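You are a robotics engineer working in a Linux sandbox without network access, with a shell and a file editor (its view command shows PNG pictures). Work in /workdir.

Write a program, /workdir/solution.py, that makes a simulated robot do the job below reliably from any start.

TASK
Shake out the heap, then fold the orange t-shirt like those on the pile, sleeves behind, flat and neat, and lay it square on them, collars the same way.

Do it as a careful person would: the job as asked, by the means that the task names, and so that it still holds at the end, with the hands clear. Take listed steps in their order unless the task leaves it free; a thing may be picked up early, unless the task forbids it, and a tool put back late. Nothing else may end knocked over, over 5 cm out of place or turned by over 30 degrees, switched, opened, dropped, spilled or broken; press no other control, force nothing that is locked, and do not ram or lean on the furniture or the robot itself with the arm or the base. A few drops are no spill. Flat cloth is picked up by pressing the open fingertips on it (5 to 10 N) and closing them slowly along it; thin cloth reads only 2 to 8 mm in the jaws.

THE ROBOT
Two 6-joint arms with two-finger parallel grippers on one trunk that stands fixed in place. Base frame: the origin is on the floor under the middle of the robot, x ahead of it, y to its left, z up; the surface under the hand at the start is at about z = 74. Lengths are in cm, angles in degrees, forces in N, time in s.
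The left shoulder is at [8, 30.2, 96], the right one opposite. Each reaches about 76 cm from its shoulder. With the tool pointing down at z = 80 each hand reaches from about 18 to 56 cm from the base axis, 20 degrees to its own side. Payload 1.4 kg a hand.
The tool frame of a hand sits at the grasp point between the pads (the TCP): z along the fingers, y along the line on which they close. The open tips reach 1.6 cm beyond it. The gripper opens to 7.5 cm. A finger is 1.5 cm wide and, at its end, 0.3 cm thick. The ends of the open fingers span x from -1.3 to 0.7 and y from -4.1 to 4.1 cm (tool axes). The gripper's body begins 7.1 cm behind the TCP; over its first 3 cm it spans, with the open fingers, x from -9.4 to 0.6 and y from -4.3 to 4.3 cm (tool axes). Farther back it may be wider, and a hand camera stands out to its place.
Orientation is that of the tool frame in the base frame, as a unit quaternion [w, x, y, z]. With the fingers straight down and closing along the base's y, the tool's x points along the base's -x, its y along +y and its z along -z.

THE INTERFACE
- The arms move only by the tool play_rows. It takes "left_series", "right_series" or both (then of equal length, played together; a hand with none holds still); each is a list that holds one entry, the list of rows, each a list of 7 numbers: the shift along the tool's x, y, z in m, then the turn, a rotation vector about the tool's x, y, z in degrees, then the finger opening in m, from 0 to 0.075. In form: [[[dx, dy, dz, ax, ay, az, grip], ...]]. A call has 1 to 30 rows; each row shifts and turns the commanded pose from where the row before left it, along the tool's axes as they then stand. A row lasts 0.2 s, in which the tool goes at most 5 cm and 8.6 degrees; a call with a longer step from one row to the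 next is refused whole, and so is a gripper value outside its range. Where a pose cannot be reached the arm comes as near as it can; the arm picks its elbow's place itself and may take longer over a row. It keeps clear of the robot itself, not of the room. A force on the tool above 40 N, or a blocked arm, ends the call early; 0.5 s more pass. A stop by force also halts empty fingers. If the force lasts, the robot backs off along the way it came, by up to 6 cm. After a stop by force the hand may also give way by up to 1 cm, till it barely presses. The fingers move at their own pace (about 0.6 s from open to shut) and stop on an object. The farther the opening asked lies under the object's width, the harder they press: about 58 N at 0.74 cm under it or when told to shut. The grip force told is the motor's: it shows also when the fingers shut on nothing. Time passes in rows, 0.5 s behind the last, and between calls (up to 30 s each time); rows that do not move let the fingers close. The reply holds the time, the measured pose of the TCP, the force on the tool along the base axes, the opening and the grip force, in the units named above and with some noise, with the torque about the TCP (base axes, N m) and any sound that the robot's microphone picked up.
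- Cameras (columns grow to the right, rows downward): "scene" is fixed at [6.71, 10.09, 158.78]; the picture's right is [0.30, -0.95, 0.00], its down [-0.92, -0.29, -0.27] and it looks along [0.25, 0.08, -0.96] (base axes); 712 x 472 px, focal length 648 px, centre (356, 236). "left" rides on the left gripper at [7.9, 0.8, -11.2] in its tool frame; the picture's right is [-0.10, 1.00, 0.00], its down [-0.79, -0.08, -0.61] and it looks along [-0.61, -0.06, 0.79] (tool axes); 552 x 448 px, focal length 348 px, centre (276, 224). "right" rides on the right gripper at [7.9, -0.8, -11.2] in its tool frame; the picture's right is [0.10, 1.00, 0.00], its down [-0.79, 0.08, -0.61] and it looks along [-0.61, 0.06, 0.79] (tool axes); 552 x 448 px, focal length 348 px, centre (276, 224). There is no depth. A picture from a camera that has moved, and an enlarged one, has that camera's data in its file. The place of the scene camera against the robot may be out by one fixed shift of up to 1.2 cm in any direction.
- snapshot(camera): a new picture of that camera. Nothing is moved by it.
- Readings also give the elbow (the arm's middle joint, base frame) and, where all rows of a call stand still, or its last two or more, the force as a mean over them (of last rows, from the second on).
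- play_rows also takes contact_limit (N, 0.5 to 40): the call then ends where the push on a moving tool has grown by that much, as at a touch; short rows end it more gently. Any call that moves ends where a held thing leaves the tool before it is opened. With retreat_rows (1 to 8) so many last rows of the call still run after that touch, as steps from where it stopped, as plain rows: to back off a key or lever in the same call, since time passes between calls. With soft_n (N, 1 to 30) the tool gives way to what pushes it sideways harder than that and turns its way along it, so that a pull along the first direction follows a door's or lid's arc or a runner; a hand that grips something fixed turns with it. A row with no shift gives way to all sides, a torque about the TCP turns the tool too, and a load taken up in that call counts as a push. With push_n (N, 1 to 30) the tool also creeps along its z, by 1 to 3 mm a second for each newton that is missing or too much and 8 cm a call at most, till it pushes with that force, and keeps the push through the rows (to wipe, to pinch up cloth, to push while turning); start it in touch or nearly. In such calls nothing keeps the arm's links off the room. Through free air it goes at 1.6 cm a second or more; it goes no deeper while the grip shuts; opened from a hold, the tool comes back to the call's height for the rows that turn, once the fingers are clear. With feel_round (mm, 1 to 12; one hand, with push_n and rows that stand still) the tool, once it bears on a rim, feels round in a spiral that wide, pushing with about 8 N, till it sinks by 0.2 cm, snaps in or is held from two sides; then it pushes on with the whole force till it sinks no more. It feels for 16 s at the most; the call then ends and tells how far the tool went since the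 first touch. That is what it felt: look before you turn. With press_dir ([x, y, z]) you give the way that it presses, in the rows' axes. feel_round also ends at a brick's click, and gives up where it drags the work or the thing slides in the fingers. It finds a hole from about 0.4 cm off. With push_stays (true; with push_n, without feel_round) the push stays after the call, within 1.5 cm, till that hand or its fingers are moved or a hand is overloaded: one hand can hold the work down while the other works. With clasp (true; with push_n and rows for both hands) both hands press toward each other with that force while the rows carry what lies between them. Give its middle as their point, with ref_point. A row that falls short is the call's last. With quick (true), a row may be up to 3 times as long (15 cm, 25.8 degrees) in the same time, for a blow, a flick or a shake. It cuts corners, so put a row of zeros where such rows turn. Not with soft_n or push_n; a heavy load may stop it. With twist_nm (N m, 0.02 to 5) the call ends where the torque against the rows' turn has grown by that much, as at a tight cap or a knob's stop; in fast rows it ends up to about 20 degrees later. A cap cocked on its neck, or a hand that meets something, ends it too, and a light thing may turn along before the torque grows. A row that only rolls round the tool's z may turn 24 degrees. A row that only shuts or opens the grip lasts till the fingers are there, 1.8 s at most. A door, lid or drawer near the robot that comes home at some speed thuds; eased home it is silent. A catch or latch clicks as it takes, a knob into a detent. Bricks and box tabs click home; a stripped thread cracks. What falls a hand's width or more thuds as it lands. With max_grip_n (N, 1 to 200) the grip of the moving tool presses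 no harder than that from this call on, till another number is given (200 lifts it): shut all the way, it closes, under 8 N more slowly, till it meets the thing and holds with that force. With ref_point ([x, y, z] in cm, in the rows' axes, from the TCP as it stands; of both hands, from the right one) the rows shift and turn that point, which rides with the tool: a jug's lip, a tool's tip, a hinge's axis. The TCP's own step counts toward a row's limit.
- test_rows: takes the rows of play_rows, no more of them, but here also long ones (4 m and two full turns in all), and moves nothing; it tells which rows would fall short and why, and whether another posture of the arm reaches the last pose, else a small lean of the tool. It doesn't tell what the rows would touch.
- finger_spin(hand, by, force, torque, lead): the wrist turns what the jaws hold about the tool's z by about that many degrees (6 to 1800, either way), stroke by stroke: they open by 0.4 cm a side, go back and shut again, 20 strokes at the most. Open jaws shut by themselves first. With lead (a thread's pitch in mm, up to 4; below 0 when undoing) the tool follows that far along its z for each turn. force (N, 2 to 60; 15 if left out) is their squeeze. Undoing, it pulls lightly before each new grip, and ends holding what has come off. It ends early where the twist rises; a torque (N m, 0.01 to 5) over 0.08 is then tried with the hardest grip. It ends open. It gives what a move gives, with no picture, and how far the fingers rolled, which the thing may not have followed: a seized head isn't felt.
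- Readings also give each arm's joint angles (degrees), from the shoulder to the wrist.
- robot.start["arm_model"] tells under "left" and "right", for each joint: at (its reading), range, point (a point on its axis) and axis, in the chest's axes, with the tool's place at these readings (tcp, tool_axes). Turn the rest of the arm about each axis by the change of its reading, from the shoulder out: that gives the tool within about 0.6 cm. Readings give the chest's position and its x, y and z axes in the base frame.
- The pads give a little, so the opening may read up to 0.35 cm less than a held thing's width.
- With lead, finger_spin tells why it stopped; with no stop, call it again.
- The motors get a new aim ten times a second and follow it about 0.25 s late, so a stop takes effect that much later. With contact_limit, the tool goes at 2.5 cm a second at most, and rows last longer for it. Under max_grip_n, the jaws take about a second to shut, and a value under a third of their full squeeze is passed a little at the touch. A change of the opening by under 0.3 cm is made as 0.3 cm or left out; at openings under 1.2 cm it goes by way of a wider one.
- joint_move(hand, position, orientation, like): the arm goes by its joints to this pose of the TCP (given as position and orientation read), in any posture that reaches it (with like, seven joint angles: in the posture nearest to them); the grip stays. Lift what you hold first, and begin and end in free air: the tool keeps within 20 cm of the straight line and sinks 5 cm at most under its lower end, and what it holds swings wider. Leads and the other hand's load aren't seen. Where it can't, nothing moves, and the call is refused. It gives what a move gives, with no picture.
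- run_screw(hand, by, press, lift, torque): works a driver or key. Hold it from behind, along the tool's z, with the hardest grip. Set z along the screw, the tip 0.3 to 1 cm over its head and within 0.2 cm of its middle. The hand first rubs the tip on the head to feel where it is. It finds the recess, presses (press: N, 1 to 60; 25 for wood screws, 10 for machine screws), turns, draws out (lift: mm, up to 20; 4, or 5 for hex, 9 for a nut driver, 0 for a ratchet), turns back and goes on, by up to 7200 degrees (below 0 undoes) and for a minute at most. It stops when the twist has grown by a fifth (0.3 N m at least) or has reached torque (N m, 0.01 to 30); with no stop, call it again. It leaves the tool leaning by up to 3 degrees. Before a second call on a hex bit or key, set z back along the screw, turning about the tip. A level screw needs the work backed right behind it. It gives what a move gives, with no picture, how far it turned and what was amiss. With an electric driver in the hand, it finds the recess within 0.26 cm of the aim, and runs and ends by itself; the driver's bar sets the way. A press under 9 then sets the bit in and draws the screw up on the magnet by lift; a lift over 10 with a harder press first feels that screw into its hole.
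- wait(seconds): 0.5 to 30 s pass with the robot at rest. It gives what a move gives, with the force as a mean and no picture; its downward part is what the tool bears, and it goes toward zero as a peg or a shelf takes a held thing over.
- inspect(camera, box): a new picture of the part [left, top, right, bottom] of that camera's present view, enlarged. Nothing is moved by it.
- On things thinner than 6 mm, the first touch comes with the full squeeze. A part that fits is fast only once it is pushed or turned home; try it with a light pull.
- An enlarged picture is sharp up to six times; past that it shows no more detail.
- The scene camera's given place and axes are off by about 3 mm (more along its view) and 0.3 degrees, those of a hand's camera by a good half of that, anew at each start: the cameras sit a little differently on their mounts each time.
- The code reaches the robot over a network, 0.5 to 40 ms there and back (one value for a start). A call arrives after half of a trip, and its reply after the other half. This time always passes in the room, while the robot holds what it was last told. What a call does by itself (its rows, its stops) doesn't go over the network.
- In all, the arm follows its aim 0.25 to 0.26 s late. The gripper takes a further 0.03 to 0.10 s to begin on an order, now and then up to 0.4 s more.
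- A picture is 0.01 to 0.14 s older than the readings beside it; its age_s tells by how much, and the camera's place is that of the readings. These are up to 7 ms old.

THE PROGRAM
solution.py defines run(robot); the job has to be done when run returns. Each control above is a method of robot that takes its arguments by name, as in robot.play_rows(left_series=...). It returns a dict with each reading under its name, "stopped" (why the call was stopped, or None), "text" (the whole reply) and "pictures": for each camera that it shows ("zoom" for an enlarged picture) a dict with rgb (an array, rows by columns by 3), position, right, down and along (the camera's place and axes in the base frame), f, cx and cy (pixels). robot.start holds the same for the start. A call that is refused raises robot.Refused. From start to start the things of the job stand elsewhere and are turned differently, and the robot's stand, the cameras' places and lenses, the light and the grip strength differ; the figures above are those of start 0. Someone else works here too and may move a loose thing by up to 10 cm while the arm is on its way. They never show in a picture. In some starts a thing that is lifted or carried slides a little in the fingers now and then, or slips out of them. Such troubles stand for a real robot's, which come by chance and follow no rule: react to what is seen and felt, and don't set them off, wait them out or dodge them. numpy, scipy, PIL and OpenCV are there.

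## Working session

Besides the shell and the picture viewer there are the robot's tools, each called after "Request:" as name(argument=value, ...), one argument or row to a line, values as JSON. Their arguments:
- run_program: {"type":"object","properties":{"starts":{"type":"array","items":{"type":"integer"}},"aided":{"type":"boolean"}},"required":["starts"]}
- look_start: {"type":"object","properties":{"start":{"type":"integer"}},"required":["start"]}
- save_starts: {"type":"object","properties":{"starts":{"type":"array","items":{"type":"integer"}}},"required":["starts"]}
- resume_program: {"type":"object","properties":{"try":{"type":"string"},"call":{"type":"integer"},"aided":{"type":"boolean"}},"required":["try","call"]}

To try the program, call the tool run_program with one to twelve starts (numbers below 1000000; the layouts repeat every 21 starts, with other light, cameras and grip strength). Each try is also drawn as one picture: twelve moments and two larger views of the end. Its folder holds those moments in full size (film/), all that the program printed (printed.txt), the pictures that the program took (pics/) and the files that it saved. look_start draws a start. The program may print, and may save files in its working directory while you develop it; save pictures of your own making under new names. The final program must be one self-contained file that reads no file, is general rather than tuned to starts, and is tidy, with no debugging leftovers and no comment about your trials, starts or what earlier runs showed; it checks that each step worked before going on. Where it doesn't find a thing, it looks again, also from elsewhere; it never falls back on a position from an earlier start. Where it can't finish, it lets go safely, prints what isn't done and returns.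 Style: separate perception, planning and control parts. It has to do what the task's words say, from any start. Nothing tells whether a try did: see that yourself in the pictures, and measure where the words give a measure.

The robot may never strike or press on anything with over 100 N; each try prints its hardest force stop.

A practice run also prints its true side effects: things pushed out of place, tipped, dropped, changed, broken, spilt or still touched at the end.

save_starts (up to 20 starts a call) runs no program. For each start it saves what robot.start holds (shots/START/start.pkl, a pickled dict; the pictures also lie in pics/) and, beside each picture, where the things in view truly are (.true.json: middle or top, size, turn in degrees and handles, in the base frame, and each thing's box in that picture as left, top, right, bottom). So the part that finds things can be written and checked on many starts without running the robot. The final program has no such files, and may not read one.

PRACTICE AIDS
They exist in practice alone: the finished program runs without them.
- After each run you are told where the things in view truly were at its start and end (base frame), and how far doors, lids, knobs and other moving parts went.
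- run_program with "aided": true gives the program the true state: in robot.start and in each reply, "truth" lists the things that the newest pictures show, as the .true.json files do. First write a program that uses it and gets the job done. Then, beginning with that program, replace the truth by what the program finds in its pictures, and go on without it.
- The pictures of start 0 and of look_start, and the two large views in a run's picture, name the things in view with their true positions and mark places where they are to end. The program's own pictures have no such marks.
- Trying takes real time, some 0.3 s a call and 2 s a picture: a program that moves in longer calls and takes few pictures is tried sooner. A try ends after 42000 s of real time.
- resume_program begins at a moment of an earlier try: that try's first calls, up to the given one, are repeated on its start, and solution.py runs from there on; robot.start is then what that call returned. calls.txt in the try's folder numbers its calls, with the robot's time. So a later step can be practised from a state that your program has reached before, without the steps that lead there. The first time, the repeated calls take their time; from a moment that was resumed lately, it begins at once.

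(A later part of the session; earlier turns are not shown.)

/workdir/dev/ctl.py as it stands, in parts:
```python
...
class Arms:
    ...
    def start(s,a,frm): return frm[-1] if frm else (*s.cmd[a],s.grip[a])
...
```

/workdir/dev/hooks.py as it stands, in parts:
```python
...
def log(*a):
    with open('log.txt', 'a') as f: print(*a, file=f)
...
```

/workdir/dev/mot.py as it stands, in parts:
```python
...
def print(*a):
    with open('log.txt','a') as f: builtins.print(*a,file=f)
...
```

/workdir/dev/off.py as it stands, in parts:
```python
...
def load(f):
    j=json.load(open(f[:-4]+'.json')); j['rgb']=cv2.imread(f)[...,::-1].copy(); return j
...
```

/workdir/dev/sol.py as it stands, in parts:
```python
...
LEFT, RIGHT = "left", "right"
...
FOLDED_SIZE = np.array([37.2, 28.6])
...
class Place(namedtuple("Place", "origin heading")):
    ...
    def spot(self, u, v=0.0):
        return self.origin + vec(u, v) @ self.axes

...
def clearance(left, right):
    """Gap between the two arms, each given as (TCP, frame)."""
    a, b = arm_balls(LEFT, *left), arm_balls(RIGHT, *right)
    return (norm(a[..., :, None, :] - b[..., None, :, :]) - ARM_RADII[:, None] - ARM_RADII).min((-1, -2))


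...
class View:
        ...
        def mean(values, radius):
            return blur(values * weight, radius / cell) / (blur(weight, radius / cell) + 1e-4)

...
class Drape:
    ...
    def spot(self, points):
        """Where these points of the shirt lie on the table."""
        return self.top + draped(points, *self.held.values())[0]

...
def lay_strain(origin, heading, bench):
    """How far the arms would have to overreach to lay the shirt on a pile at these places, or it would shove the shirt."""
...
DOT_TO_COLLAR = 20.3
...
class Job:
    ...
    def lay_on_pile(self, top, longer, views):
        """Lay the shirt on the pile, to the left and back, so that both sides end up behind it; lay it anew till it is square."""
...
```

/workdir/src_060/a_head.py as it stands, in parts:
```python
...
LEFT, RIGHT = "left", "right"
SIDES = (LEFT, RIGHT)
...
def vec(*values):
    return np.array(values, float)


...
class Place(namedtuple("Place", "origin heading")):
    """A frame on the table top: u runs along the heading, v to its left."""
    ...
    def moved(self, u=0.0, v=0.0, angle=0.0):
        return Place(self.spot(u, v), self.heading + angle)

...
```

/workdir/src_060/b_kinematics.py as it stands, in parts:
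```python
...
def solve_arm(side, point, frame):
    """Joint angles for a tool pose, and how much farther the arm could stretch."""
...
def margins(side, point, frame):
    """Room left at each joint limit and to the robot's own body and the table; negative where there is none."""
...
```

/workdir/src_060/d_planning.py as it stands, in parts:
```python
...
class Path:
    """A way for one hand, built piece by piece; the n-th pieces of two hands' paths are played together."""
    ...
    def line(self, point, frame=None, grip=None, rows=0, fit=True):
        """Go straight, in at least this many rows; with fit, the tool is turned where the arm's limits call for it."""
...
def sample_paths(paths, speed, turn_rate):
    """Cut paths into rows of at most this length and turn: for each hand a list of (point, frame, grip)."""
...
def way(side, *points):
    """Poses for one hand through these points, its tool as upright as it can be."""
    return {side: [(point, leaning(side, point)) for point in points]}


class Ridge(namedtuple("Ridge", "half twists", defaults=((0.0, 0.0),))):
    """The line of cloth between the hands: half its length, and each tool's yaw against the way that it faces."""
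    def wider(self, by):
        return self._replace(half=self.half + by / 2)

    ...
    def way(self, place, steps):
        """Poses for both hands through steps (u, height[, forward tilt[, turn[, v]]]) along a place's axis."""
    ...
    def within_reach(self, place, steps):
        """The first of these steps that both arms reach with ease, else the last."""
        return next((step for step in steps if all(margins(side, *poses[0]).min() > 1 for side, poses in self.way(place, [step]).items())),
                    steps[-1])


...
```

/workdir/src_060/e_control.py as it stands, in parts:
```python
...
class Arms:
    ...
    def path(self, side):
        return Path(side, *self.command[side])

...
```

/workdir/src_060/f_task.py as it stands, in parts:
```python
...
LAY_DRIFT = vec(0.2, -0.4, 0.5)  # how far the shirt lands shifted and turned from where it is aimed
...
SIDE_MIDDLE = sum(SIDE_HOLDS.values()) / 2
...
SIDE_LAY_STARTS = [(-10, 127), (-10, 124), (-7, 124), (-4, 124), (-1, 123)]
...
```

View /workdir/tmp/m.png

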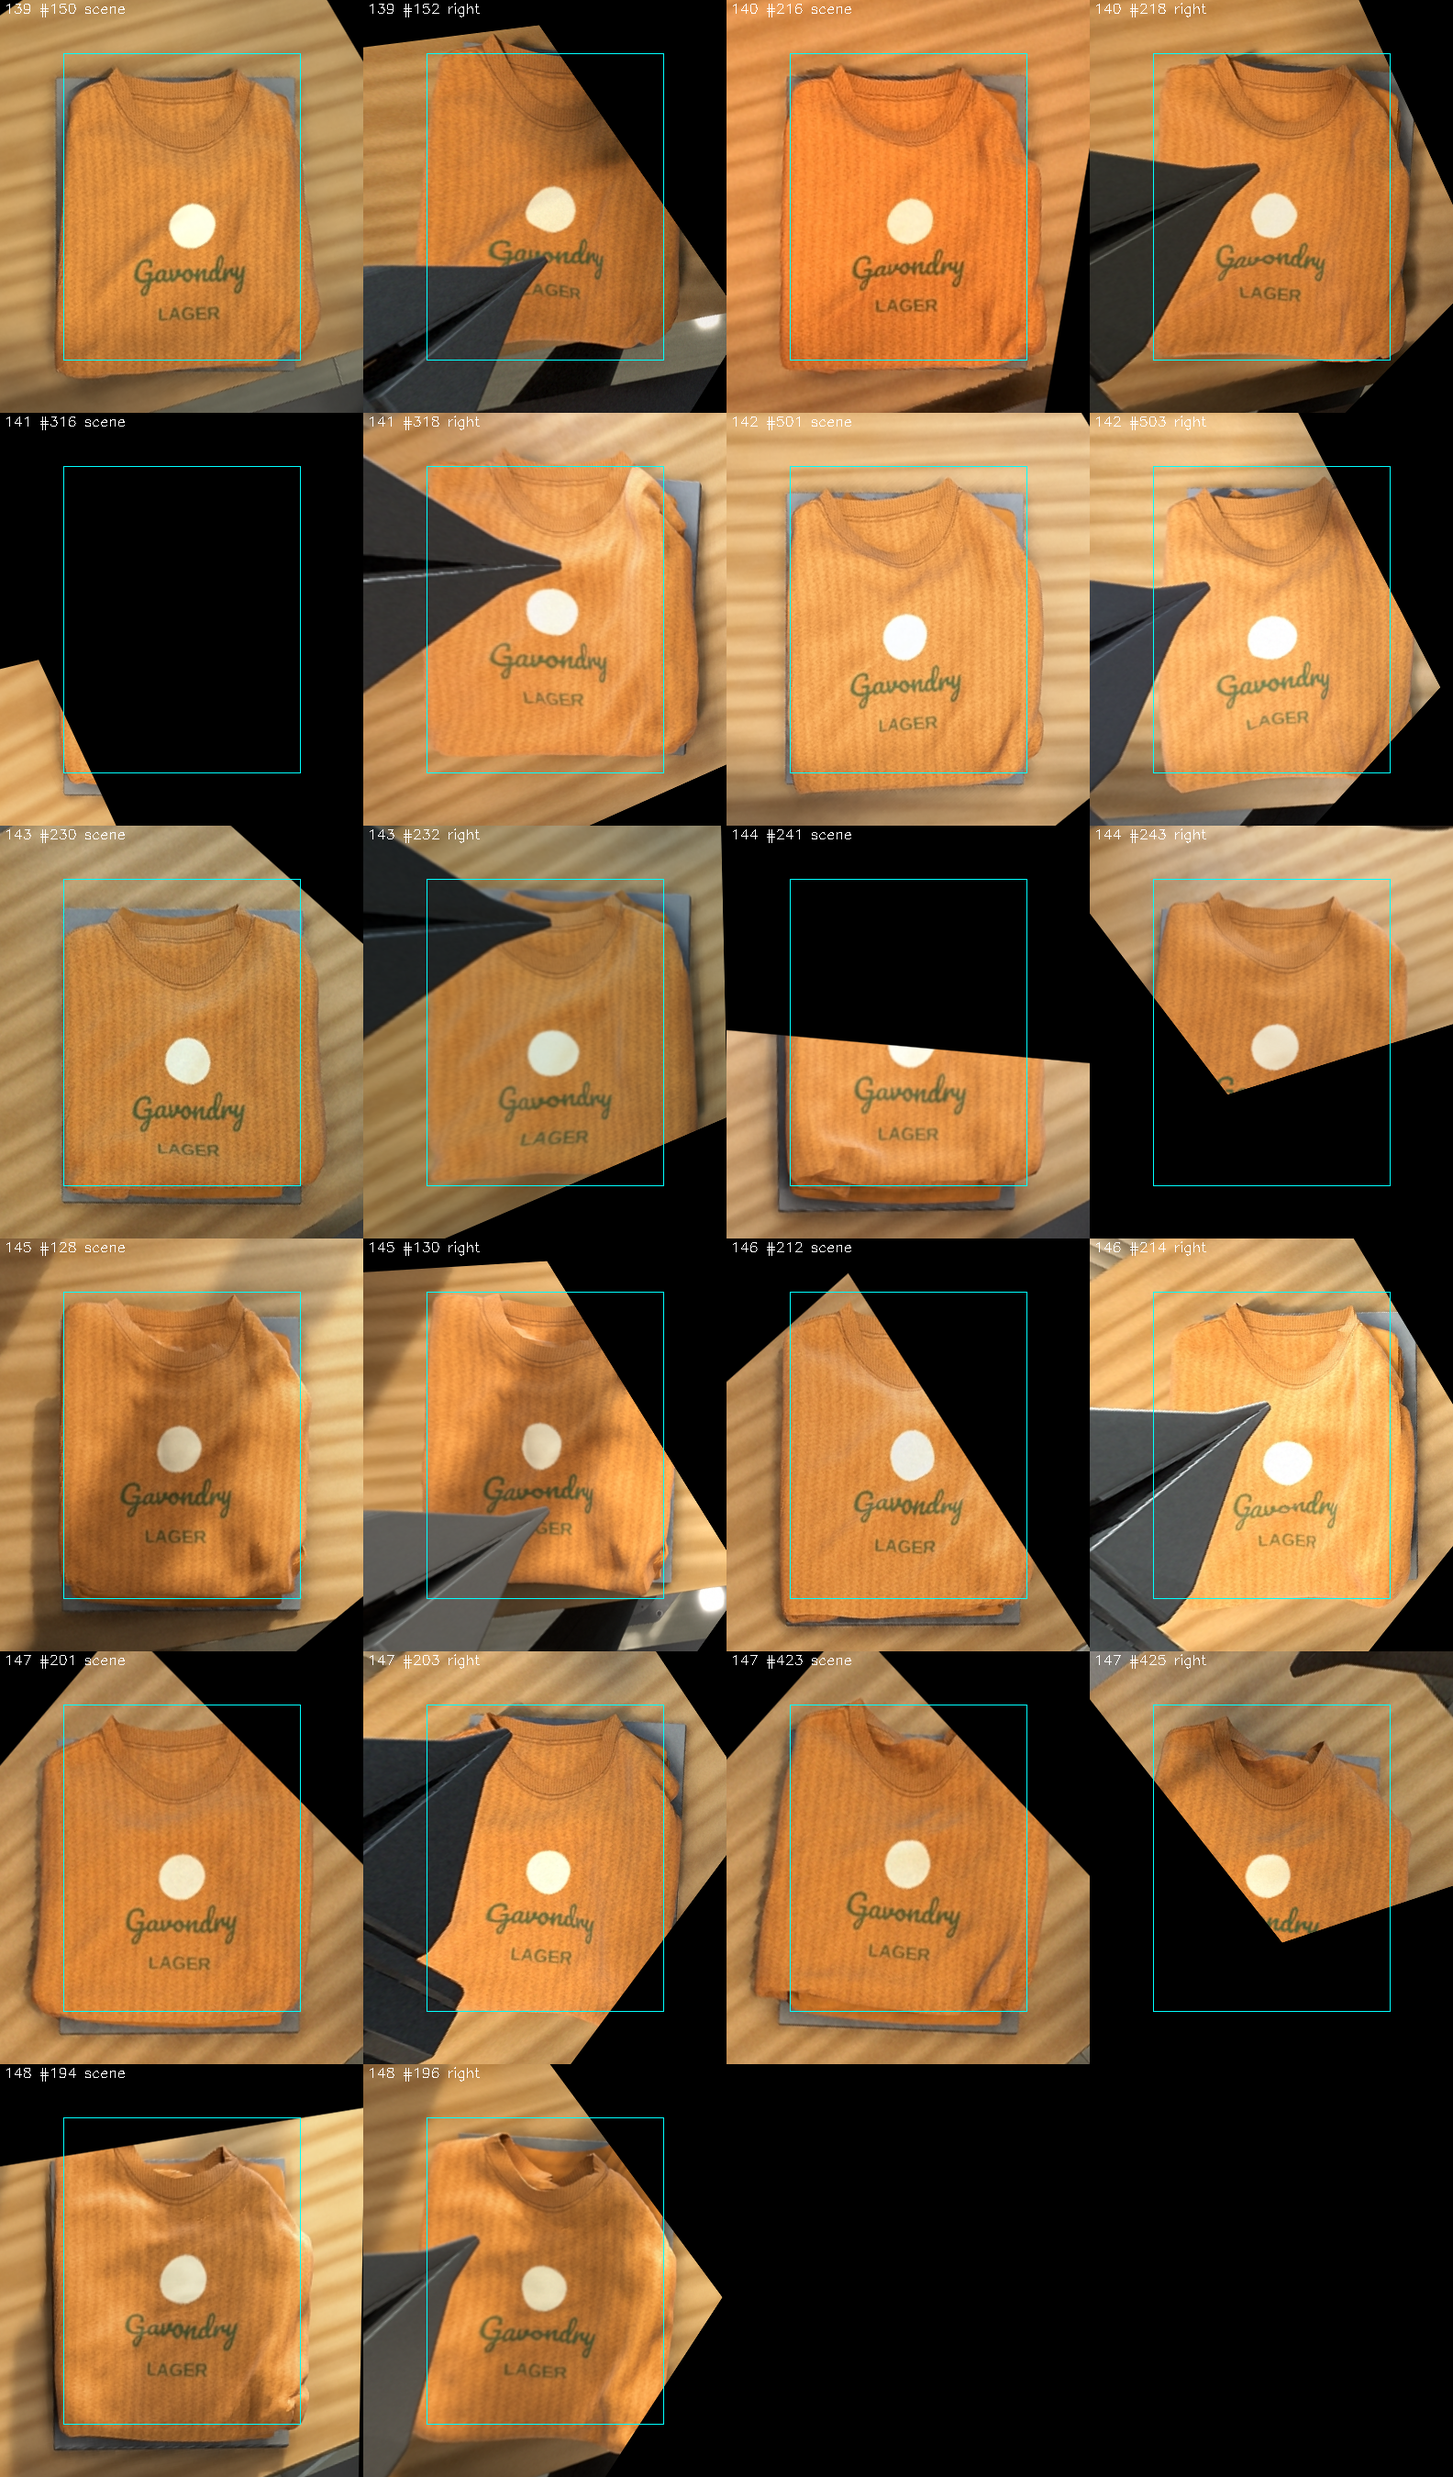

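```bash
cd /workdir && grep -n -B14 "TROUBLE job" runs/060_start149/log.txt | cut -c1-330 | grep -v "see \|knit\|dot " | head -60; python3 tmp/lay1.py 059; python3 tmp/lay1.py 060
```

```text
240-   hover l [27.4 24.2] c53 yaw -60 lean 7 shift [-0.2  0.9]
242-   hover r [48.1 10. ] c63 yaw -11 lean 38 shift [ 0.4 -0.3]
243-#166 [press_and_close<pinch<take_side_line] 73s t=280.3 | l [28.4 24.  76.2] e[ 3.1 -0.3  1.1] 7d F[2 0 7] g0.36 | r [46.4 10.9 76. ] e[2.7 3.  5.3] 10d F[ 1  2 10] g0.53
244-#167 [let_go<pinch<take_side_line] 25s t=281.6 | l [26.2 24.1 82.5] e[ 1.  -0.2  0.1] 3d F[ 0 -1  0] g2.96
245-#168 [travel<hover<pinch] 23s t=283.0 | l [26.9 24.3 77.8] e[-0.6  0.1  0.5] 2d F[0 0 2] g6.97
247-   hover l [27.6 24. ] c53 yaw -50 lean 8 shift [-1.   1.2]
248-#170 [press_and_close<pinch<take_side_line] 99s t=287.9 | l [29.3 24.  76.2] e[3.1 0.2 1.4] 7d F[ 2  0 12] g0.46
249-   ridge Ridge(half=np.float64(11.038419891076344), twists=(np.float64(-105.02212283851958), np.float64(-62.53725464007708)))
250-#171 [carry<take_side_line<lay_on_pile] 80s t=292.2 | l [ 31.1  28.3 122.3] e[-0.6 -0.2 -1.1] 3d F[ 1  0 -4] g0.44 | r [ 48.9  14.4 119.4] e[ 0.1  0.2 -3.3] 6d F[ 0  0 -3] g0.51
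251-#172 [carry<lay_on_pile<fold] 46s t=294.9 | l [ 40.   -8.4 124.7] e[ 0.3 -0.2 -0.8] 2d F[-2  6 -4] g0.44 | r [ 57.6 -21.8 125.9] e[-0.1 -0.2  0. ] 1d F[-6  0 -8] g0.51
252-#173 [carry<lay_on_pile<fold] 114s t=301.1 | l [ 35.5 -13.1 124.4] e[ 0.6  0.2 -1.3] 28d F[ 1  2 -3] g0.42 | r [ 54.  -27.3 125.4] e[ 0.2  1.  -0.6] 3d F[1 1 0] g0.49
253-    ! left hand out of reach, approached as far as the arm can: row 28 (row 28: the arm is stretched; short by 0.3 cm and 8.0 degrees)
254:   TROUBLE job a move ended early: out of reach
--
685-   half (35.2,36.9,-39.7) 37.88 -25.31 22.82 -38.19 16.55 1.83
686-#474 [travel<hover<pinch] 3s t=811.5 | l [27.4 25.5 78.2] e[-0.4 -0.2  0.6] 2d F[0 1 1] g6.99 | r [46.9 11.  78.2] e[-0.7 -0.   0.9] 2d F[-4 -4  1] g6.95
688-   hover l [28.  25.3] c52 yaw -57 lean 15 shift [-0.6  1. ]
690-   hover r [48.5 10.8] c62 yaw -11 lean 38 shift [ 1.2 -1.1]
691-#477 [press_and_close<pinch<take_side_line] 49s t=816.0 | l [29.6 24.5 76.3] e[ 3.7 -0.8  1.3] 7d F[1 0 7] g0.49 | r [46.3 12.1 76. ] e[2.8 2.7 5.4] 10d F[ 2  2 10] g0.72
692-   ridge Ridge(half=np.float64(10.577873605733455), twists=(np.float64(-110.87053333151475), np.float64(-60.46963534992105)))
693-#478 [carry<take_side_line<lay_on_pile] 59s t=820.7 | l [ 32.6  29.2 122.8] e[-0.  -0.1 -0.6] 3d F[ 0 -2 -2] g0.3 | r [ 49.3  15.6 119.8] e[ 0.2  0.5 -2.9] 4d F[-1 -1 -4] g0.68
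694-#479 [carry<lay_on_pile<fold] 30s t=823.9 | l [ 41.3 -10.3 125.4] e[0.9 0.1 0. ] 1d F[-2  7 -4] g0.27 | r [ 58.6 -22.1 125.8] e[ 0.  -0.3  0.1] 1d F[-6  1 -7] g0.68
695-#480 [carry<lay_on_pile<fold] 48s t=829.3 | l [ 37.3 -15.8 123.4] e[ 1.6  0.5 -0.6] 55d F[ 0  0 -1] g0.27 | r [ 56.2 -28.  122.9] e[ 1.2  1.3 -1.4] 5d F[ 1  1 -3] g0.67
696-    ! left hand out of reach, approached as far as the arm can: row 24 (row 24: the arm is stretched; short by 0.2 cm and 4.0 degrees)
697:   TROUBLE job a move ended early: out of reach
126 u 15.1 k-f  3.0 nk 34.5 -0.9|pin 1.6 -14.5 26.0 -14.3|bel  0.0 -0.4 -2.4|end -16.3 -11.8  8.2 -13.2|NL -15.1 15.6 NR -18.2 -12.8 FR 13.6 -14.4 FL 17.5 13.4|nk 17.5 -2.1|c -0.8 -0.5
127 u 17.4 k-f  1.5 nk 39.5 -1.2|pin 4.7 -13.3 25.3 -14.4|bel -1.4 -0.3 -1.6|end -17.1 -11.8  5.4 -13.3|NL -14.5 12.1 NR -18.6 -10.0 FR 18.7  -6.7 FL 17.2 12.6|nk 15.8  0.3|c -0.1 -1.4
128 u 15.6 k-f -2.0 nk 34.7 -1.6|pin 3.6 -13.6 25.7 -13.8|bel -0.1 -0.1 -1.1|end -15.1 -12.0  8.1 -12.5|NL -15.8 15.4 NR -16.9 -10.3 FR 13.5 -13.6 FL 15.4 15.5|nk 17.1 -0.8|c -0.8  0.6
129 u 14.9 k-f  0.5 nk 32.8 -0.2|pin 1.3 -15.5 26.8 -16.0|bel  0.0 -0.5 -1.5|end -16.0 -12.5  8.5 -12.8|NL -14.0 14.9 NR -17.1 -11.7 FR 13.5 -15.3 FL 17.7 16.2|nk 18.2 -0.7|c  1.1  0.7
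130 u 16.0 k-f  0.0 nk 35.6  0.2|pin 2.8 -14.2 25.2 -13.7|bel -0.2 -0.1 -1.0|end -15.9 -11.8  7.5 -12.7|NL -16.0 15.3 NR -14.7 -14.1 FR 16.4 -11.0 FL 16.7 15.2|nk 17.8  0.1|c -0.7  0.5
133 u 16.7 k-f  1.0 nk 35.7  0.0|pin 1.6 -14.4 25.3 -14.5|bel  0.5 -0.1 -2.4|end -15.0 -11.3  8.0 -13.0|NL -16.5 13.3 NR -15.8 -12.9 FR 16.6 -11.3 FL 16.3 12.7|nk 18.2 -0.0|c -1.1 -0.7
134 u 16.9 k-f  2.5 nk 37.6  0.1|pin 1.9 -15.7 26.2 -15.2|bel -1.2  0.9 -1.6|end -17.5 -10.9  7.4 -11.9|NL -15.6 15.9 NR -16.7 -12.9 FR 20.2  -6.8 FL 17.2 15.8|nk 18.8  1.3|c -0.9  0.6
135 u 15.7 k-f -1.5 nk 35.2  0.6|pin 1.8 -13.9 25.9 -13.8|bel  0.2 -0.3 -0.3|end -15.6 -11.9  9.2 -12.7|NL -15.7 13.2 NR -15.2 -15.5 FR 16.5 -10.5 FL 17.0 14.7|nk 17.1 -0.8|c -0.3 -0.8
136 u 16.1 k-f  0.5 nk 36.7 -0.4|pin 2.4 -14.1 25.7 -14.1|bel -0.3  0.6 -2.6|end -16.8 -10.9  7.8 -11.3|NL -14.7 15.7 NR -17.2 -11.5 FR 19.6  -8.9 FL 18.1 15.7|nk 19.3 -0.8|c  0.3  0.7
avg u 16.1 k-f  0.6 nk 35.8 -0.4|pin 2.4 -14.4 25.8 -14.4|bel -0.3 -0.0 -1.6|end -16.1 -11.7  7.8 -12.6|NL -15.3 14.6 NR -16.7 -12.4 FR 16.5 -10.9 FL 17.0 14.7|nk 17.8 -0.4|c -0.4 -0.0
std u  0.8 k-f  1.6 nk  1.8  0.7|pin 1.0   0.7  0.5   0.7|bel  0.6  0.4  0.7|end   0.8   0.5  1.0   0.6|NL   0.8  1.3 NR   1.2   1.7 FR  2.5   2.9 FL  0.8  1.3|nk  1.0  0.9|c  0.7  0.8
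139 u 16.0 k-f -1.5 nk 34.9 -2.9|pin 0.5 -14.5 24.7 -12.6|bel  0.7 -0.2 -1.7|end -16.4 -11.4  9.0 -13.3|NL -18.5 13.1 NR -17.0 -16.9 FR 15.4 -13.1 FL 13.7 11.9|nk 16.7 -2.1|c -2.9 -2.0
140 u 17.1 k-f  0.5 nk 37.3 -0.2|pin 4.6 -15.2 25.6 -13.7|bel -0.4  0.6 -1.7|end -17.0 -11.1  5.4 -12.6|NL -19.1 15.1 NR -17.1 -15.0 FR 17.7  -7.2 FL 15.0 12.8|nk 16.3  0.7|c -3.0 -0.1
141 u 17.0 k-f -1.5 nk 35.9  0.4|pin 1.5 -14.6 25.7 -13.0|bel  0.7 -0.1 -1.3|end -17.1 -11.1  8.1 -13.0|NL -18.6 13.8 NR -17.3 -15.8 FR 16.4 -10.8 FL 16.0 14.2|nk 17.4  0.3|c -2.1 -0.6
142 u 17.7 k-f  1.0 nk 38.3  0.6|pin 3.3 -14.2 25.2 -13.2|bel -0.9 -0.1 -1.4|end -17.6 -12.1  5.5 -12.6|NL -20.6 13.5 NR -16.6 -15.1 FR 16.3  -7.9 FL 14.1 13.3|nk 16.0  2.2|c -3.7 -0.7
143 u 15.6 k-f -1.0 nk 32.8  0.1|pin 1.1 -14.9 26.0 -13.4|bel  0.3  0.1 -1.0|end -17.1 -11.7  8.6 -13.0|NL -18.5 13.6 NR -17.4 -15.1 FR 12.3 -13.1 FL 12.1 14.5|nk 14.1  0.2|c -3.2 -1.0
144 u 16.9 k-f -2.5 nk 35.7  0.1|pin 0.6 -14.3 26.0 -14.8|bel  0.4  0.0 -1.5|end -17.7 -11.6  8.3 -12.8|NL -17.5 14.1 NR -15.5 -14.4 FR 14.5 -12.7 FL 16.0 13.2|nk 17.1  0.4|c -2.1 -0.6
145 u 17.1 k-f  3.0 nk 36.6  0.1|pin 2.8 -14.0 25.8 -13.6|bel  0.5  0.2 -1.6|end -16.7 -11.4  7.2 -12.1|NL -16.0 14.7 NR -15.6 -13.0 FR 19.2  -7.1 FL 17.0 13.8|nk 17.5  0.5|c -0.9 -0.2
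146 u 17.9 k-f -3.0 nk 37.9 -0.3|pin 1.8 -14.0 25.1 -14.7|bel -1.2 -0.3 -1.4|end -18.5 -12.0  4.7 -12.7|NL -20.0 15.2 NR -16.5 -14.0 FR 18.2  -8.2 FL 14.8 14.5|nk 17.3 -0.0|c -3.1  0.3
147 u 16.8 k-f  1.5 nk 36.4 -0.1|pin 2.3 -14.1 26.1 -14.5|bel -0.1  0.6 -1.5|end -17.5 -11.3  6.5 -12.5|NL -17.1 17.6 NR -18.5 -11.5 FR 10.0 -15.4 FL 14.1 15.9|nk 16.8  0.9|c -2.4  1.5
148 u 18.1 k-f  2.0 nk 38.6  0.7|pin 3.5 -14.4 25.7 -14.0|bel -1.5  0.5 -2.7|end -19.4 -11.6  3.7 -12.6|NL -17.9 15.7 NR -18.5 -13.9 FR 11.4 -10.0 FL 15.8 14.7|nk 12.5 -0.1|c -3.4  0.2
avg u 17.0 k-f -0.2 nk 36.5 -0.2|pin 2.2 -14.4 25.6 -13.7|bel -0.2  0.1 -1.6|end -17.5 -11.5  6.7 -12.7|NL -18.4 14.6 NR -17.0 -14.5 FR 15.1 -10.5 FL 14.9 13.9|nk 16.2  0.3|c -2.7 -0.3
std u  0.8 k-f  1.9 nk  1.7  1.0|pin 1.3   0.4  0.4   0.7|bel  0.8  0.3  0.4|end   0.8   0.3  1.7   0.3|NL   1.3  1.3 NR   1.0   1.4 FR  2.9   2.8 FL  1.4  1.1|nk  1.5  1.0|c  0.8  0.9
```

```bash
cd /workdir; cat tmp/pk3.py
```

```text
import sys; sys.path.insert(0,'/workdir/dev')
from sheet import *
ims=[]
for d in sorted(sum((glob.glob(f'/workdir/runs/{p}') for p in sys.argv[1:]),[])):
    run=d.split('/')[-1]; R=run_views(run)
    rs=[r for r in R if not r['zoom'] and 'check_packet' in r['who']]
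    if not rs: continue
    P=None
    for r in rs:
        T=[x for x in r['truth'] or [] if x['name'].startswith('folded') and x['centre'][2]>77]
        P=Place(vec(*T[0]['centre'][:2]),T[0]['yaw']+90) if T else P or pile_of(r)
        if r['camera']=='scene' or 'look_at' in r['who']:
            im=on_pile(r,P,s=9,z=81); cv2.putText(im,run.split('start')[1]+' #%d '%r['call']+r['camera'],(4,14),0,.5,(255,255,255),1); ims.append(im)
show(ims,min(4,len(ims)))
```

```bash
cd /workdir && cat dev/off.py | head -40; cat > tmp/rc1.py <<'EOF'
import sys; sys.path.insert(0,'/workdir/dev')
from off import *
import pickle
np.set_printoptions(suppress=True, precision=1, linewidth=250)
def case(run,clock,verbose=True):
    ck=pickle.load(open(f'/workdir/runs/{run}/ck.pkl','rb')); c=min(ck,key=lambda c:abs(c[0]-clock))[2]
    return c['command'], Place(*c['job']['pile'][1:])
for run,clock,ridge,half in (('060_start149',294.9,Ridge(11.04,(-105.0,-62.5)),19.05),('060_start149',823.9,Ridge(10.58,(-110.9,-60.5)),18.4)):
    cmd,pile=case(run,clock); print(pile)
    aim=pile.moved(*vec(SIDE_MIDDLE[0]-half,0,0)-LAY_DRIFT); place=aim.moved(angle=90); taut=ridge.wider(3.5)
    st=taut.within_reach(place,SIDE_LAY_STARTS); print(st)
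    w=taut.way(place,[st])
    rows=sample_paths([Path(s,*cmd[s]).line(*w[s][0]) for s in SIDES],2.5,8)
    for p,f,g in [cmd[LEFT]]+rows[LEFT][::2]:
        q,sl=solve_arm(LEFT,p,f); print(p,f[:,2],q,round(sl,1),round(margins(LEFT,p,f).min(),1))
EOF
python3 tmp/rc1.py
```

```text
import sys,json,glob,pickle,os,time; sys.path.insert(0,'/workdir/dev')
from sol import *
np.set_printoptions(suppress=True,precision=1,linewidth=200)
CAM={LEFT:(vec(7.9,.8,-11.2),np.array([[-.1,.995,0],[-.79,-.08,-.61],[-.61,-.06,.79]])),RIGHT:(vec(7.9,-.8,-11.2),np.array([[.1,.995,0],[-.79,.08,-.61],[-.61,.06,.79]]))}
def load(f):
    j=json.load(open(f[:-4]+'.json')); j['rgb']=cv2.imread(f)[...,::-1].copy(); return j
def view(f,gap=0.0,side=None,wood=None):
    p=load(f); side=side or next((a for a in SIDES if f.endswith(a+'.png')),None)
    if side is None: return View(p,None,wood)
    A=np.array([p['right'],p['down'],p['along']]); U,_,V=np.linalg.svd(A.T@CAM[side][1]); F=U@V
    return View(p,(vec(*p['position'])-F@CAM[side][0],F,gap),wood)
def paint(v):
    c=v.cloth[...,None]*vec(255,80,0)+v.wood[...,None]*vec(60,160,60)+v.grey[...,None]*vec(110,110,130)
    return np.clip(c,0,255).astype('u1')
def show(ims,cols,w=None,out='/workdir/tmp/m.png'):
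    h=max(i.shape[0] for i in ims); W=max(i.shape[1] for i in ims); T=[]
    for i in ims:
        i=np.clip(i,0,255).astype('u1'); c=np.zeros((h,W,3),'u1'); c[:i.shape[0],:i.shape[1]]=i if i.ndim==3 else i[...,None]; T.append(c if w is None else cv2.resize(c,(w,int(h*w/W)),interpolation=cv2.INTER_AREA))
    while len(T)%cols: T.append(T[0]*0)
    cv2.imwrite(out,np.vstack([np.hstack(T[k:k+cols]) for k in range(0,len(T),cols)])[...,::-1])
def truth(s):
    "things by name for a layout"
    out={}
    for k in (s,s%21,s%21+21):
        for f in sorted(glob.glob(f'/workdir/shots/{k}/pics/*.true.json')):
            for t in json.load(open(f))['things']:
                n=t['name']+(' low' if t['name'].startswith('folded') and t['centre'][2]<77 else ''); out.setdefault(n,t)
    return out
def true_pile(s):
    T=truth(s); t=T.get('folded orange t-shirt') or T.get('shirt board')
    return None if t is None else Place(vec(*t['centre'][:2]),t['yaw']+90)
def true_pile(s):
    T=truth(s); t=T.get('folded orange t-shirt') or T.get('shirt board')
    for f in [] if t else glob.glob('/workdir/runs/030_start*/data.pkl'):
        if int(f.split('start')[1].split('/')[0])%21==s%21:
            for e in pickle.load(open(f,'rb')):
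                if e[0]=='truth':
                    for x in e[2] or []:
                        if x['name'].startswith('folded') and x['centre'][2]>77: t=t or x
    return None if t is None else Place(vec(*t['centre'][:2]),t['yaw']+90)
Place(origin=array([ 50.7, -22.7]), heading=np.float64(-35.52252337734052))
(-10, 127)
[ 39.7  -8.2 125.5] [ 1.   0.1 -0.1] [ 68.3  34.4  47.6  20.1 163.8 -89.7] 2.2 4.6
[ 39.1  -8.8 125.5] [ 1.   0.1 -0.1] [ 69.1  39.1  33.7  36.7 161.4 -75.5] 0.8 0.2
[ 38.5  -9.5 125.6] [ 1.  -0.  -0.2] [ 69.9  37.8  32.3  41.9 155.8 -70.3] 0.7 -0.1
[ 38.3  -9.7 125.6] [ 1.  -0.  -0.2] [ 70.2  38.2  31.9  46.3 155.5 -81.8] 0.6 -0.2
[ 38.2  -9.9 125.6] [ 1.  -0.  -0.2] [ 70.4  38.2  32.1  50.7 155.5 -93.3] 0.7 -0.1
[ 38.  -10.  125.6] [ 1.  -0.  -0.2] [  70.6   38.    32.5   55.2  155.8 -104.7] 0.7 -0.0
[ 37.7 -10.4 125.6] [ 1.   0.  -0.2] [  71.2   38.8   32.7   56.6  159.5 -113.7] 0.7 0.0
[ 37.2 -10.9 125.6] [ 1.   0.1 -0.1] [  72.2   41.3   31.9   48.5  164.5 -107.1] 0.6 -0.2
[ 37.  -11.1 125.6] [ 1.   0.1 -0.1] [ 72.5  41.9  31.3  42.6 164.4 -97.2] 0.6 -0.3
[ 36.8 -11.2 125.6] [ 1.   0.  -0.1] [ 72.7  42.   31.5  36.  164.5 -87.6] 0.6 -0.2
[ 36.7 -11.5 125.6] [ 1.   0.  -0.1] [ 73.   41.6  32.6  28.7 165.  -78.2] 0.7 -0.0
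[ 36.1 -12.  125.7] [ 1.  0. -0.] [ 73.7  42.   32.6  21.2 166.4 -69.5] 0.7 -0.0
[ 35.8 -12.4 125.7] [1.  0.1 0. ] [ 74.1  42.5  32.2  14.1 168.4 -60.6] 0.7 -0.1
[ 35.5 -12.7 125.7] [1.  0.1 0. ] [ 74.5  43.2  30.2  11.8 170.1 -48.6] 0.5 -0.5
[ 35.3 -12.9 125.7] [ 1.   0.1 -0. ] [ 74.4  47.8  13.8  35.2 167.7 -21.8] -0.3 -2.9
[ 35.1 -13.2 125.7] [ 1.   0.  -0.1] [ 74.   45.4  13.8  42.1 164.5  -1.9] -0.1 -2.5
[ 34.9 -13.4 125.7] [ 1.  -0.  -0.1] [ 73.5  35.3  30.7  37.2 160.8  15.1] 0.6 -0.4
[ 34.6 -13.6 125.7] [ 1.  -0.1 -0.1] [ 72.5  40.3  15.7  54.6 156.4  37.1] 0.0 -2.1
[ 34.4 -13.9 125.7] [ 1.  -0.1 -0.2] [ 71.3  32.5  28.3  52.6 151.   54.5] 0.4 -0.9
[ 34.  -14.3 125.8] [ 0.9 -0.3 -0.3] [ 68.1  25.9  36.9  49.5 136.1  54.7] 1.1 1.1
[ 33.6 -14.7 125.8] [ 0.8 -0.5 -0.3] [ 63.2  25.8  33.5  52.9 116.8  48.4] 0.8 0.2
[ 33.2 -15.1 125.8] [ 0.6 -0.7 -0.3] [ 60.1  24.8  34.9  50.4 102.5  35.8] 0.9 0.5
[ 32.2 -16.2 125.8] [ 0.5 -0.8 -0.3] [56.7 26.7 32.2 51.3 87.5 37.4] 0.7 -0.1
[ 31.2 -17.2 125.9] [ 0.4 -0.9 -0.4] [54.8 27.7 32.6 50.6 78.8 50.8] 0.7 -0.0
[ 30.1 -18.5 125.9] [ 0.3 -0.9 -0.3] [53.9 27.  37.7 46.  71.1 64.8] 1.1 1.3
Place(origin=array([ 51.6, -23.4]), heading=np.float64(-30.95511459017567))
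(-10, 124)
[ 40.4 -10.4 125.4] [ 1.   0.2 -0. ] [  68.4   42.7   41.6    5.7  168.9 -110.9] 1.5 2.4
[ 39.9 -11.  125.3] [ 1.   0.1 -0. ] [ 69.3  44.9  33.2  19.2 166.6 -96.7] 0.7 0.1
[ 39.3 -11.8 125.1] [ 1.   0.  -0.1] [ 70.2  42.4  33.   28.1 160.1 -86.2] 0.7 0.1
[ 39.1 -12.1 125. ] [ 1.  -0.  -0.1] [ 70.4  41.7  34.   33.4 159.2 -96.6] 0.8 0.3
[ 38.9 -12.3 125. ] [ 1.  -0.  -0.2] [  70.6   41.4   33.8   39.7  158.6 -106.8] 0.8 0.3
[ 38.2 -13.2 124.8] [ 1.  -0.  -0.2] [  71.6   41.9   32.4   44.6  157.7 -113.2] 0.7 -0.1
[ 38.  -13.4 124.7] [ 1.  -0.  -0.1] [  72.    42.1   33.5   37.   158.3 -103.3] 0.8 0.2
[ 37.9 -13.6 124.7] [ 1.  -0.  -0.1] [ 72.3  42.8  33.5  29.9 159.3 -93.7] 0.8 0.2
[ 37.7 -13.8 124.6] [ 1.  -0.  -0.1] [ 72.6  43.8  32.8  23.1 160.7 -84.2] 0.7 0.0
[ 37.2 -14.5 124.5] [1.  0.1 0. ] [ 73.4  48.5  33.   -2.8 167.9 -91.6] 0.7 0.1
[ 36.8 -15.  124.4] [ 1. -0. -0.] [ 73.9  46.3  29.   15.2 162.7 -66.2] 0.5 -0.7
[ 36.5 -15.3 124.3] [ 1.  -0.1 -0. ] [ 73.9  43.8  29.9  19.4 159.6 -49. ] 0.5 -0.6
[ 36.3 -15.5 124.3] [ 1.  -0.1 -0. ] [ 73.8  44.   27.1  22.5 159.9 -32.7] 0.3 -1.1
[ 36.2 -15.8 124.2] [ 1.  -0.1 -0. ] [ 73.6  42.   28.9  23.6 160.  -16.2] 0.4 -0.8
[ 36.  -16.  124.2] [ 1.  -0.1 -0. ] [ 73.4  39.4  31.8  25.1 160.1   1.3] 0.6 -0.2
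[ 35.8 -16.2 124.1] [ 1.  -0.  -0.1] [ 73.1  39.4  29.1  32.8 160.   21.7] 0.5 -0.7
[ 35.6 -16.5 124. ] [ 1.  -0.  -0.1] [ 72.8  37.7  30.3  37.9 159.2  41.7] 0.5 -0.5
[ 35.4 -16.7 124. ] [ 1.  -0.2 -0.1] [ 71.5  31.3  40.1  35.  151.3  46.6] 1.4 2.0
[ 35.2 -17.  123.9] [ 0.9 -0.4 -0.2] [ 68.5  27.4  43.1  36.1 135.   37.8] 1.7 3.0
[ 34.9 -17.3 123.9] [ 0.8 -0.5 -0.3] [ 64.7  29.9  34.1  45.1 118.4  30. ] 0.8 0.3
[ 34.4 -18.  123.7] [ 0.6 -0.7 -0.3] [ 61.2  30.   33.   45.8 101.6  20.7] 0.7 0.1
[ 33.6 -19.  123.5] [ 0.5 -0.8 -0.3] [59.  30.9 32.2 46.6 92.9 33.5] 0.7 -0.1
[ 32.7 -20.1 123.2] [ 0.4 -0.8 -0.4] [57.2 31.9 32.6 46.2 84.7 47.2] 0.7 -0.0
[ 31.6 -21.4 122.9] [ 0.3 -0.9 -0.3] [56.1 30.1 40.3 39.7 77.5 61.4] 1.4 2.0
```

```bash
cd /workdir && cat > tmp/rc2.py <<'EOF'
import sys,re; sys.path.insert(0,'/workdir/dev')
from off import *
import sol
def cases():
    out=[]
    for f in sorted(glob.glob('/workdir/runs/05[89]_start*/log.txt')+glob.glob('/workdir/runs/06*_start*/log.txt')):
        T=open(f).read(); ck=None
        for m in re.finditer(r't=([\d.]+) .*\n(?:    !.*\n)*   ridge Ridge.*\n(?:WARN.*\n)*#\d+ \[carry<take_side_line',T):
            ck=ck or pickle.load(open(f[:-7]+'ck.pkl','rb')); c=min(ck,key=lambda c:abs(c[0]-float(m[1])))
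            h=re.findall(r'half \((.*?)\) \S+ \S+ \S+ (\S+) (\S+) (\S+)',T[:m.start()])[-1]; x,y,a=map(float,h[0].split(',')); u,v=float(h[2]),float(h[3])
            top=Place(Place(vec(x,y),a).spot(u,v),float(h[1])).moved(-u)
            out.append((f[14:26],c[2]['command'],(tuple(c[2]['job']['pile'][1]),c[2]['job']['pile'][2]),(tuple(top.origin),top.heading),u,c[1]))
    return out
if not os.path.exists('/workdir/tmp/rc2.pkl') or 'new' in sys.argv: pickle.dump(cases(),open('/workdir/tmp/rc2.pkl','wb'))
C=pickle.load(open('/workdir/tmp/rc2.pkl','rb'))
class A(Arms):
    def __init__(s,cmd,meas): s.command=dict(cmd); s.adrift=set(); s.log=[]; s.meas=meas
    def pose(s,side): return (vec(*s.meas[:3]) if side==LEFT else vec(*s.meas[3:]), s.command[side][1]) if not s.log else s.command[side][:2]
    def play(s,poses,**o):
        n=len(next(iter(poses.values()))); r={}
        for side in SIDES:
            st=[s.command[side]]+(poses[side] if side in poses else [s.command[side]]*n); r[side]=(np.array([x[0] for x in st]),np.array([x[1] for x in st])); s.command[side]=st[-1]
        s.log.append(r)
def lay(cmd,pile,top,u,meas):
    j=Job.__new__(Job); j.arms=A(cmd,meas); j.pile=pile; j.pinch=lambda *a,**k:None; j.lay_error=lambda:np.zeros(3)
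    j.lay_on_pile(top,u+DOT_TO_COLLAR-FOLDED_SIZE[0],None); out=[]
    for r in j.arms.log:
        m=min(np.delete(margins(s,*r[s])[1:],-1,1).min() for s in SIDES); dq=max(np.abs(np.diff(solve_arm(s,*r[s])[0],axis=0)).max() for s in SIDES)
        q5=max(np.abs(solve_arm(s,*r[s])[0][:,4]-90).max() for s in SIDES)
        out.append((len(r[LEFT][0])-1,m,dq,q5,clearance(r[LEFT],r[RIGHT]).min()))
    return np.array(out),j.arms.log
if __name__=='__main__':
    rng=np.random.default_rng(0); R=[]
    for name,cmd,pile,top,u,meas in C:
        for k in range(int(os.environ.get('N',1))):
            p=Place(vec(*pile[0]),pile[1]).moved(*(rng.normal(size=3)*(1.5,1.5,4) if k else (0,0,0)))
            o,_=lay(cmd,p,Place(vec(*top[0]),top[1]),u,meas); R.append(o)
            if not k and 'q' not in sys.argv or o[1:,1].min()<-1.5: print(name,p.origin,round(p.heading),round(float(lay_strain(*p,Place(vec(*top[0]),top[1]))),1),' | '.join('%d %.1f %.0f %.0f %.1f'%tuple(x) for x in o))
    R=np.array(R); print('rows',R[...,0].mean(0)); print('bad margin',(R[...,1]<-1.5).sum(0),'of',len(R)); print('dq>25',(R[...,2]>25).sum(0)); print('clear<1.5',(R[...,4]<1.5).sum(0),R[...,4].min(0))
EOF
time python3 tmp/rc2.py new
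```

```text
058_start113 [ 45.8 -20.4] -21 0.1 18 1.1 8 26 4.4 | 14 -0.8 14 34 11.7 | 10 2.5 6 56 9.3 | 40 2.3 6 56 3.4 | 4 -0.0 8 30 2.1
058_start116 [ 45.8 -24.2] -29 0.0 17 0.8 8 26 1.9 | 12 -0.1 11 39 11.1 | 10 3.6 5 39 5.2 | 39 2.1 5 30 3.6 | 4 1.5 10 30 3.2
058_start118 [ 41.8 -16.4] -21 4.6 18 1.1 8 30 3.4 | 10 -0.1 10 33 12.0 | 10 2.5 3 33 7.5 | 40 1.9 7 30 4.5 | 4 -0.0 9 30 6.2
058_start121 [ 49.5 -17.3] -12 3.4 18 1.4 9 33 1.3 | 11 -0.2 11 40 8.9 | 10 2.3 3 47 6.9 | 39 2.0 6 47 3.7 | 4 -0.0 9 29 1.2
058_start122 [ 47. -25.] -28 0.9 18 1.1 8 33 2.4 | 14 -0.5 10 23 9.5 | 10 3.2 4 32 6.5 | 40 1.2 6 32 4.2 | 4 -0.0 8 30 3.1
058_start123 [ 43.8 -22. ] -32 1.5 18 1.2 8 33 2.7 | 12 -0.1 10 31 10.1 | 10 2.3 4 31 7.5 | 40 2.3 7 30 4.1 | 4 -0.0 12 30 3.6
058_start124 [ 43.3 -15.2] -8 3.7 17 1.6 9 30 3.3 | 13 -0.7 11 22 10.9 | 10 3.1 6 34 4.8 | 40 2.6 11 34 4.1 | 4 6.9 8 30 1.8
058_start125 [ 50.4 -23.6] -35 4.0 18 0.8 8 35 2.8 | 11 2.4 15 76 7.0 | 39 -0.5 12 76 6.7 | 40 -0.0 8 29 5.5 | 4 -0.0 8 29 4.7
059_start126 [ 52.6 -30.7] -41 4.0 18 1.4 8 30 4.5 | 14 -0.0 17 67 7.1 | 7 -0.1 5 73 4.1 | 44 -0.1 20 73 3.8 | 4 2.5 9 29 3.8
059_start127 [ 44.2 -20.7] -22 0.4 18 1.1 8 33 1.9 | 11 -0.1 11 26 8.7 | 10 2.2 5 38 6.6 | 40 2.2 6 38 4.2 | 4 -0.0 8 30 2.6
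059_start128 [ 51.9 -24.2] -32 0.9 18 1.3 8 33 1.8 | 12 2.9 19 77 5.4 | 27 -0.5 19 77 5.2 | 39 -0.0 7 29 4.5 | 4 -0.0 8 29 3.3
059_start129 [ 51.2 -18.4] -12 8.7 17 1.4 8 24 4.4 | 16 -1.0 12 45 12.6 | 10 1.6 6 55 8.2 | 40 1.4 6 55 4.9 | 4 4.2 9 28 2.7
059_start130 [ 52.  -26.2] -37 0.2 18 1.3 8 30 3.6 | 12 3.5 14 72 6.4 | 24 -0.2 20 72 6.4 | 40 -0.0 9 30 3.7 | 4 -0.0 9 29 4.3
059_start133 [ 42.7 -17.9] -13 0.6 18 1.4 8 30 4.3 | 15 -0.7 14 45 12.9 | 10 2.2 6 45 3.9 | 40 2.4 6 30 3.5 | 4 -0.0 10 30 1.1
059_start134 [ 42.6 -17.9] -15 0.7 18 -0.0 8 33 2.4 | 15 -0.4 12 45 11.7 | 10 4.1 6 45 6.0 | 40 2.1 7 45 3.7 | 4 1.1 10 30 1.5
059_start135 [ 54.1 -29. ] -39 3.3 17 1.3 9 30 3.6 | 13 0.2 15 67 7.0 | 7 -0.1 8 74 4.4 | 43 -0.1 22 74 4.2 | 4 0.5 11 29 4.5
059_start136 [ 56.1 -12.7] -8 11.3 17 1.2 9 30 3.2 | 13 -0.3 10 33 11.8 | 10 2.0 5 61 10.3 | 39 2.2 9 61 3.7 | 4 -0.0 8 30 2.5
060_start139 [ 43.  -18.7] -17 1.5 17 1.4 8 30 4.0 | 13 -0.2 11 44 12.9 | 10 2.7 6 44 4.8 | 40 2.2 7 30 4.3 | 4 -0.0 11 30 2.0
060_start140 [ 42.9 -18.8] -18 0.9 18 1.7 8 30 3.4 | 11 -0.1 11 13 8.5 | 10 2.5 6 22 4.7 | 40 2.3 6 30 4.4 | 4 -0.0 9 30 3.8
060_start141 [ 53.7 -24.8] -30 3.8 18 1.5 8 30 3.7 | 12 0.5 22 79 5.6 | 40 -1.7 12 79 4.4 | 39 -0.0 8 45 3.8 | 4 0.6 8 30 3.7
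060_start142 [ 45.6 -15.4] -4 3.4 18 0.8 8 30 3.2 | 13 -0.3 11 41 11.2 | 10 2.5 5 48 4.0 | 39 2.7 7 48 3.2 | 4 0.6 10 30 1.7
060_start143 [ 47.7 -24.3] -32 0.0 18 1.7 8 30 3.7 | 14 -0.4 12 29 13.5 | 10 3.1 4 29 7.3 | 39 2.6 7 30 4.2 | 4 -0.0 12 30 3.0
060_start144 [ 45.4 -23.7] -28 0.0 18 0.3 8 33 2.8 | 15 -0.3 12 40 12.7 | 10 2.1 5 51 9.8 | 40 1.3 6 51 3.8 | 4 -0.0 10 30 3.3
060_start145 [ 44.  -14.5] -10 4.3 18 1.2 8 30 4.1 | 14 -0.7 10 20 10.8 | 10 2.3 5 28 5.3 | 40 2.4 12 30 3.4 | 4 3.6 9 30 1.1
060_start146 [ 49.7 -24.6] -32 0.9 18 -0.0 8 33 3.4 | 16 -0.3 11 32 12.2 | 10 1.7 4 32 7.5 | 39 -0.0 7 30 5.1 | 4 -0.0 8 30 3.7
060_start147 [ 51.6 -28.5] -41 0.3 17 1.1 9 30 4.0 | 13 2.3 14 68 8.9 | 7 3.6 4 75 4.1 | 42 -0.1 27 75 3.6 | 4 -0.0 8 29 4.2
060_start147 [ 51.5 -29.4] -42 0.7 17 1.3 10 30 3.3 | 13 1.9 14 66 7.5 | 7 1.2 6 74 3.8 | 43 -0.1 21 74 3.5 | 4 3.5 8 29 3.2
060_start148 [ 44.6 -18.5] -23 1.1 18 0.6 8 30 3.6 | 10 -0.1 11 37 11.3 | 10 3.2 5 37 5.8 | 40 1.8 8 30 3.6 | 4 -0.0 13 30 1.9
060_start149 [ 50.7 -22.7] -36 4.8 18 1.0 8 30 2.4 | 11 4.3 14 74 6.4 | 50 -3.1 17 80 4.6 | 40 -0.0 8 29 5.6 | 4 -0.0 8 29 4.7
060_start149 [ 51.6 -23.4] -31 0.7 18 0.9 8 30 3.5 | 12 2.4 22 79 5.2 | 48 -1.1 17 79 3.1 | 39 -0.0 8 29 4.4 | 4 -0.0 9 29 2.7
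rows [17.7 12.8 15.2 40.1  4. ]
bad margin [0 0 2 0 0] of 30
dq>25 [0 0 0 1 0]
clear<1.5 [1 0 0 0 4] [1.3 5.2 3.1 3.2 1.1]
real	0m11.014s
user	0m9.922s
sys	0m1.199s
```

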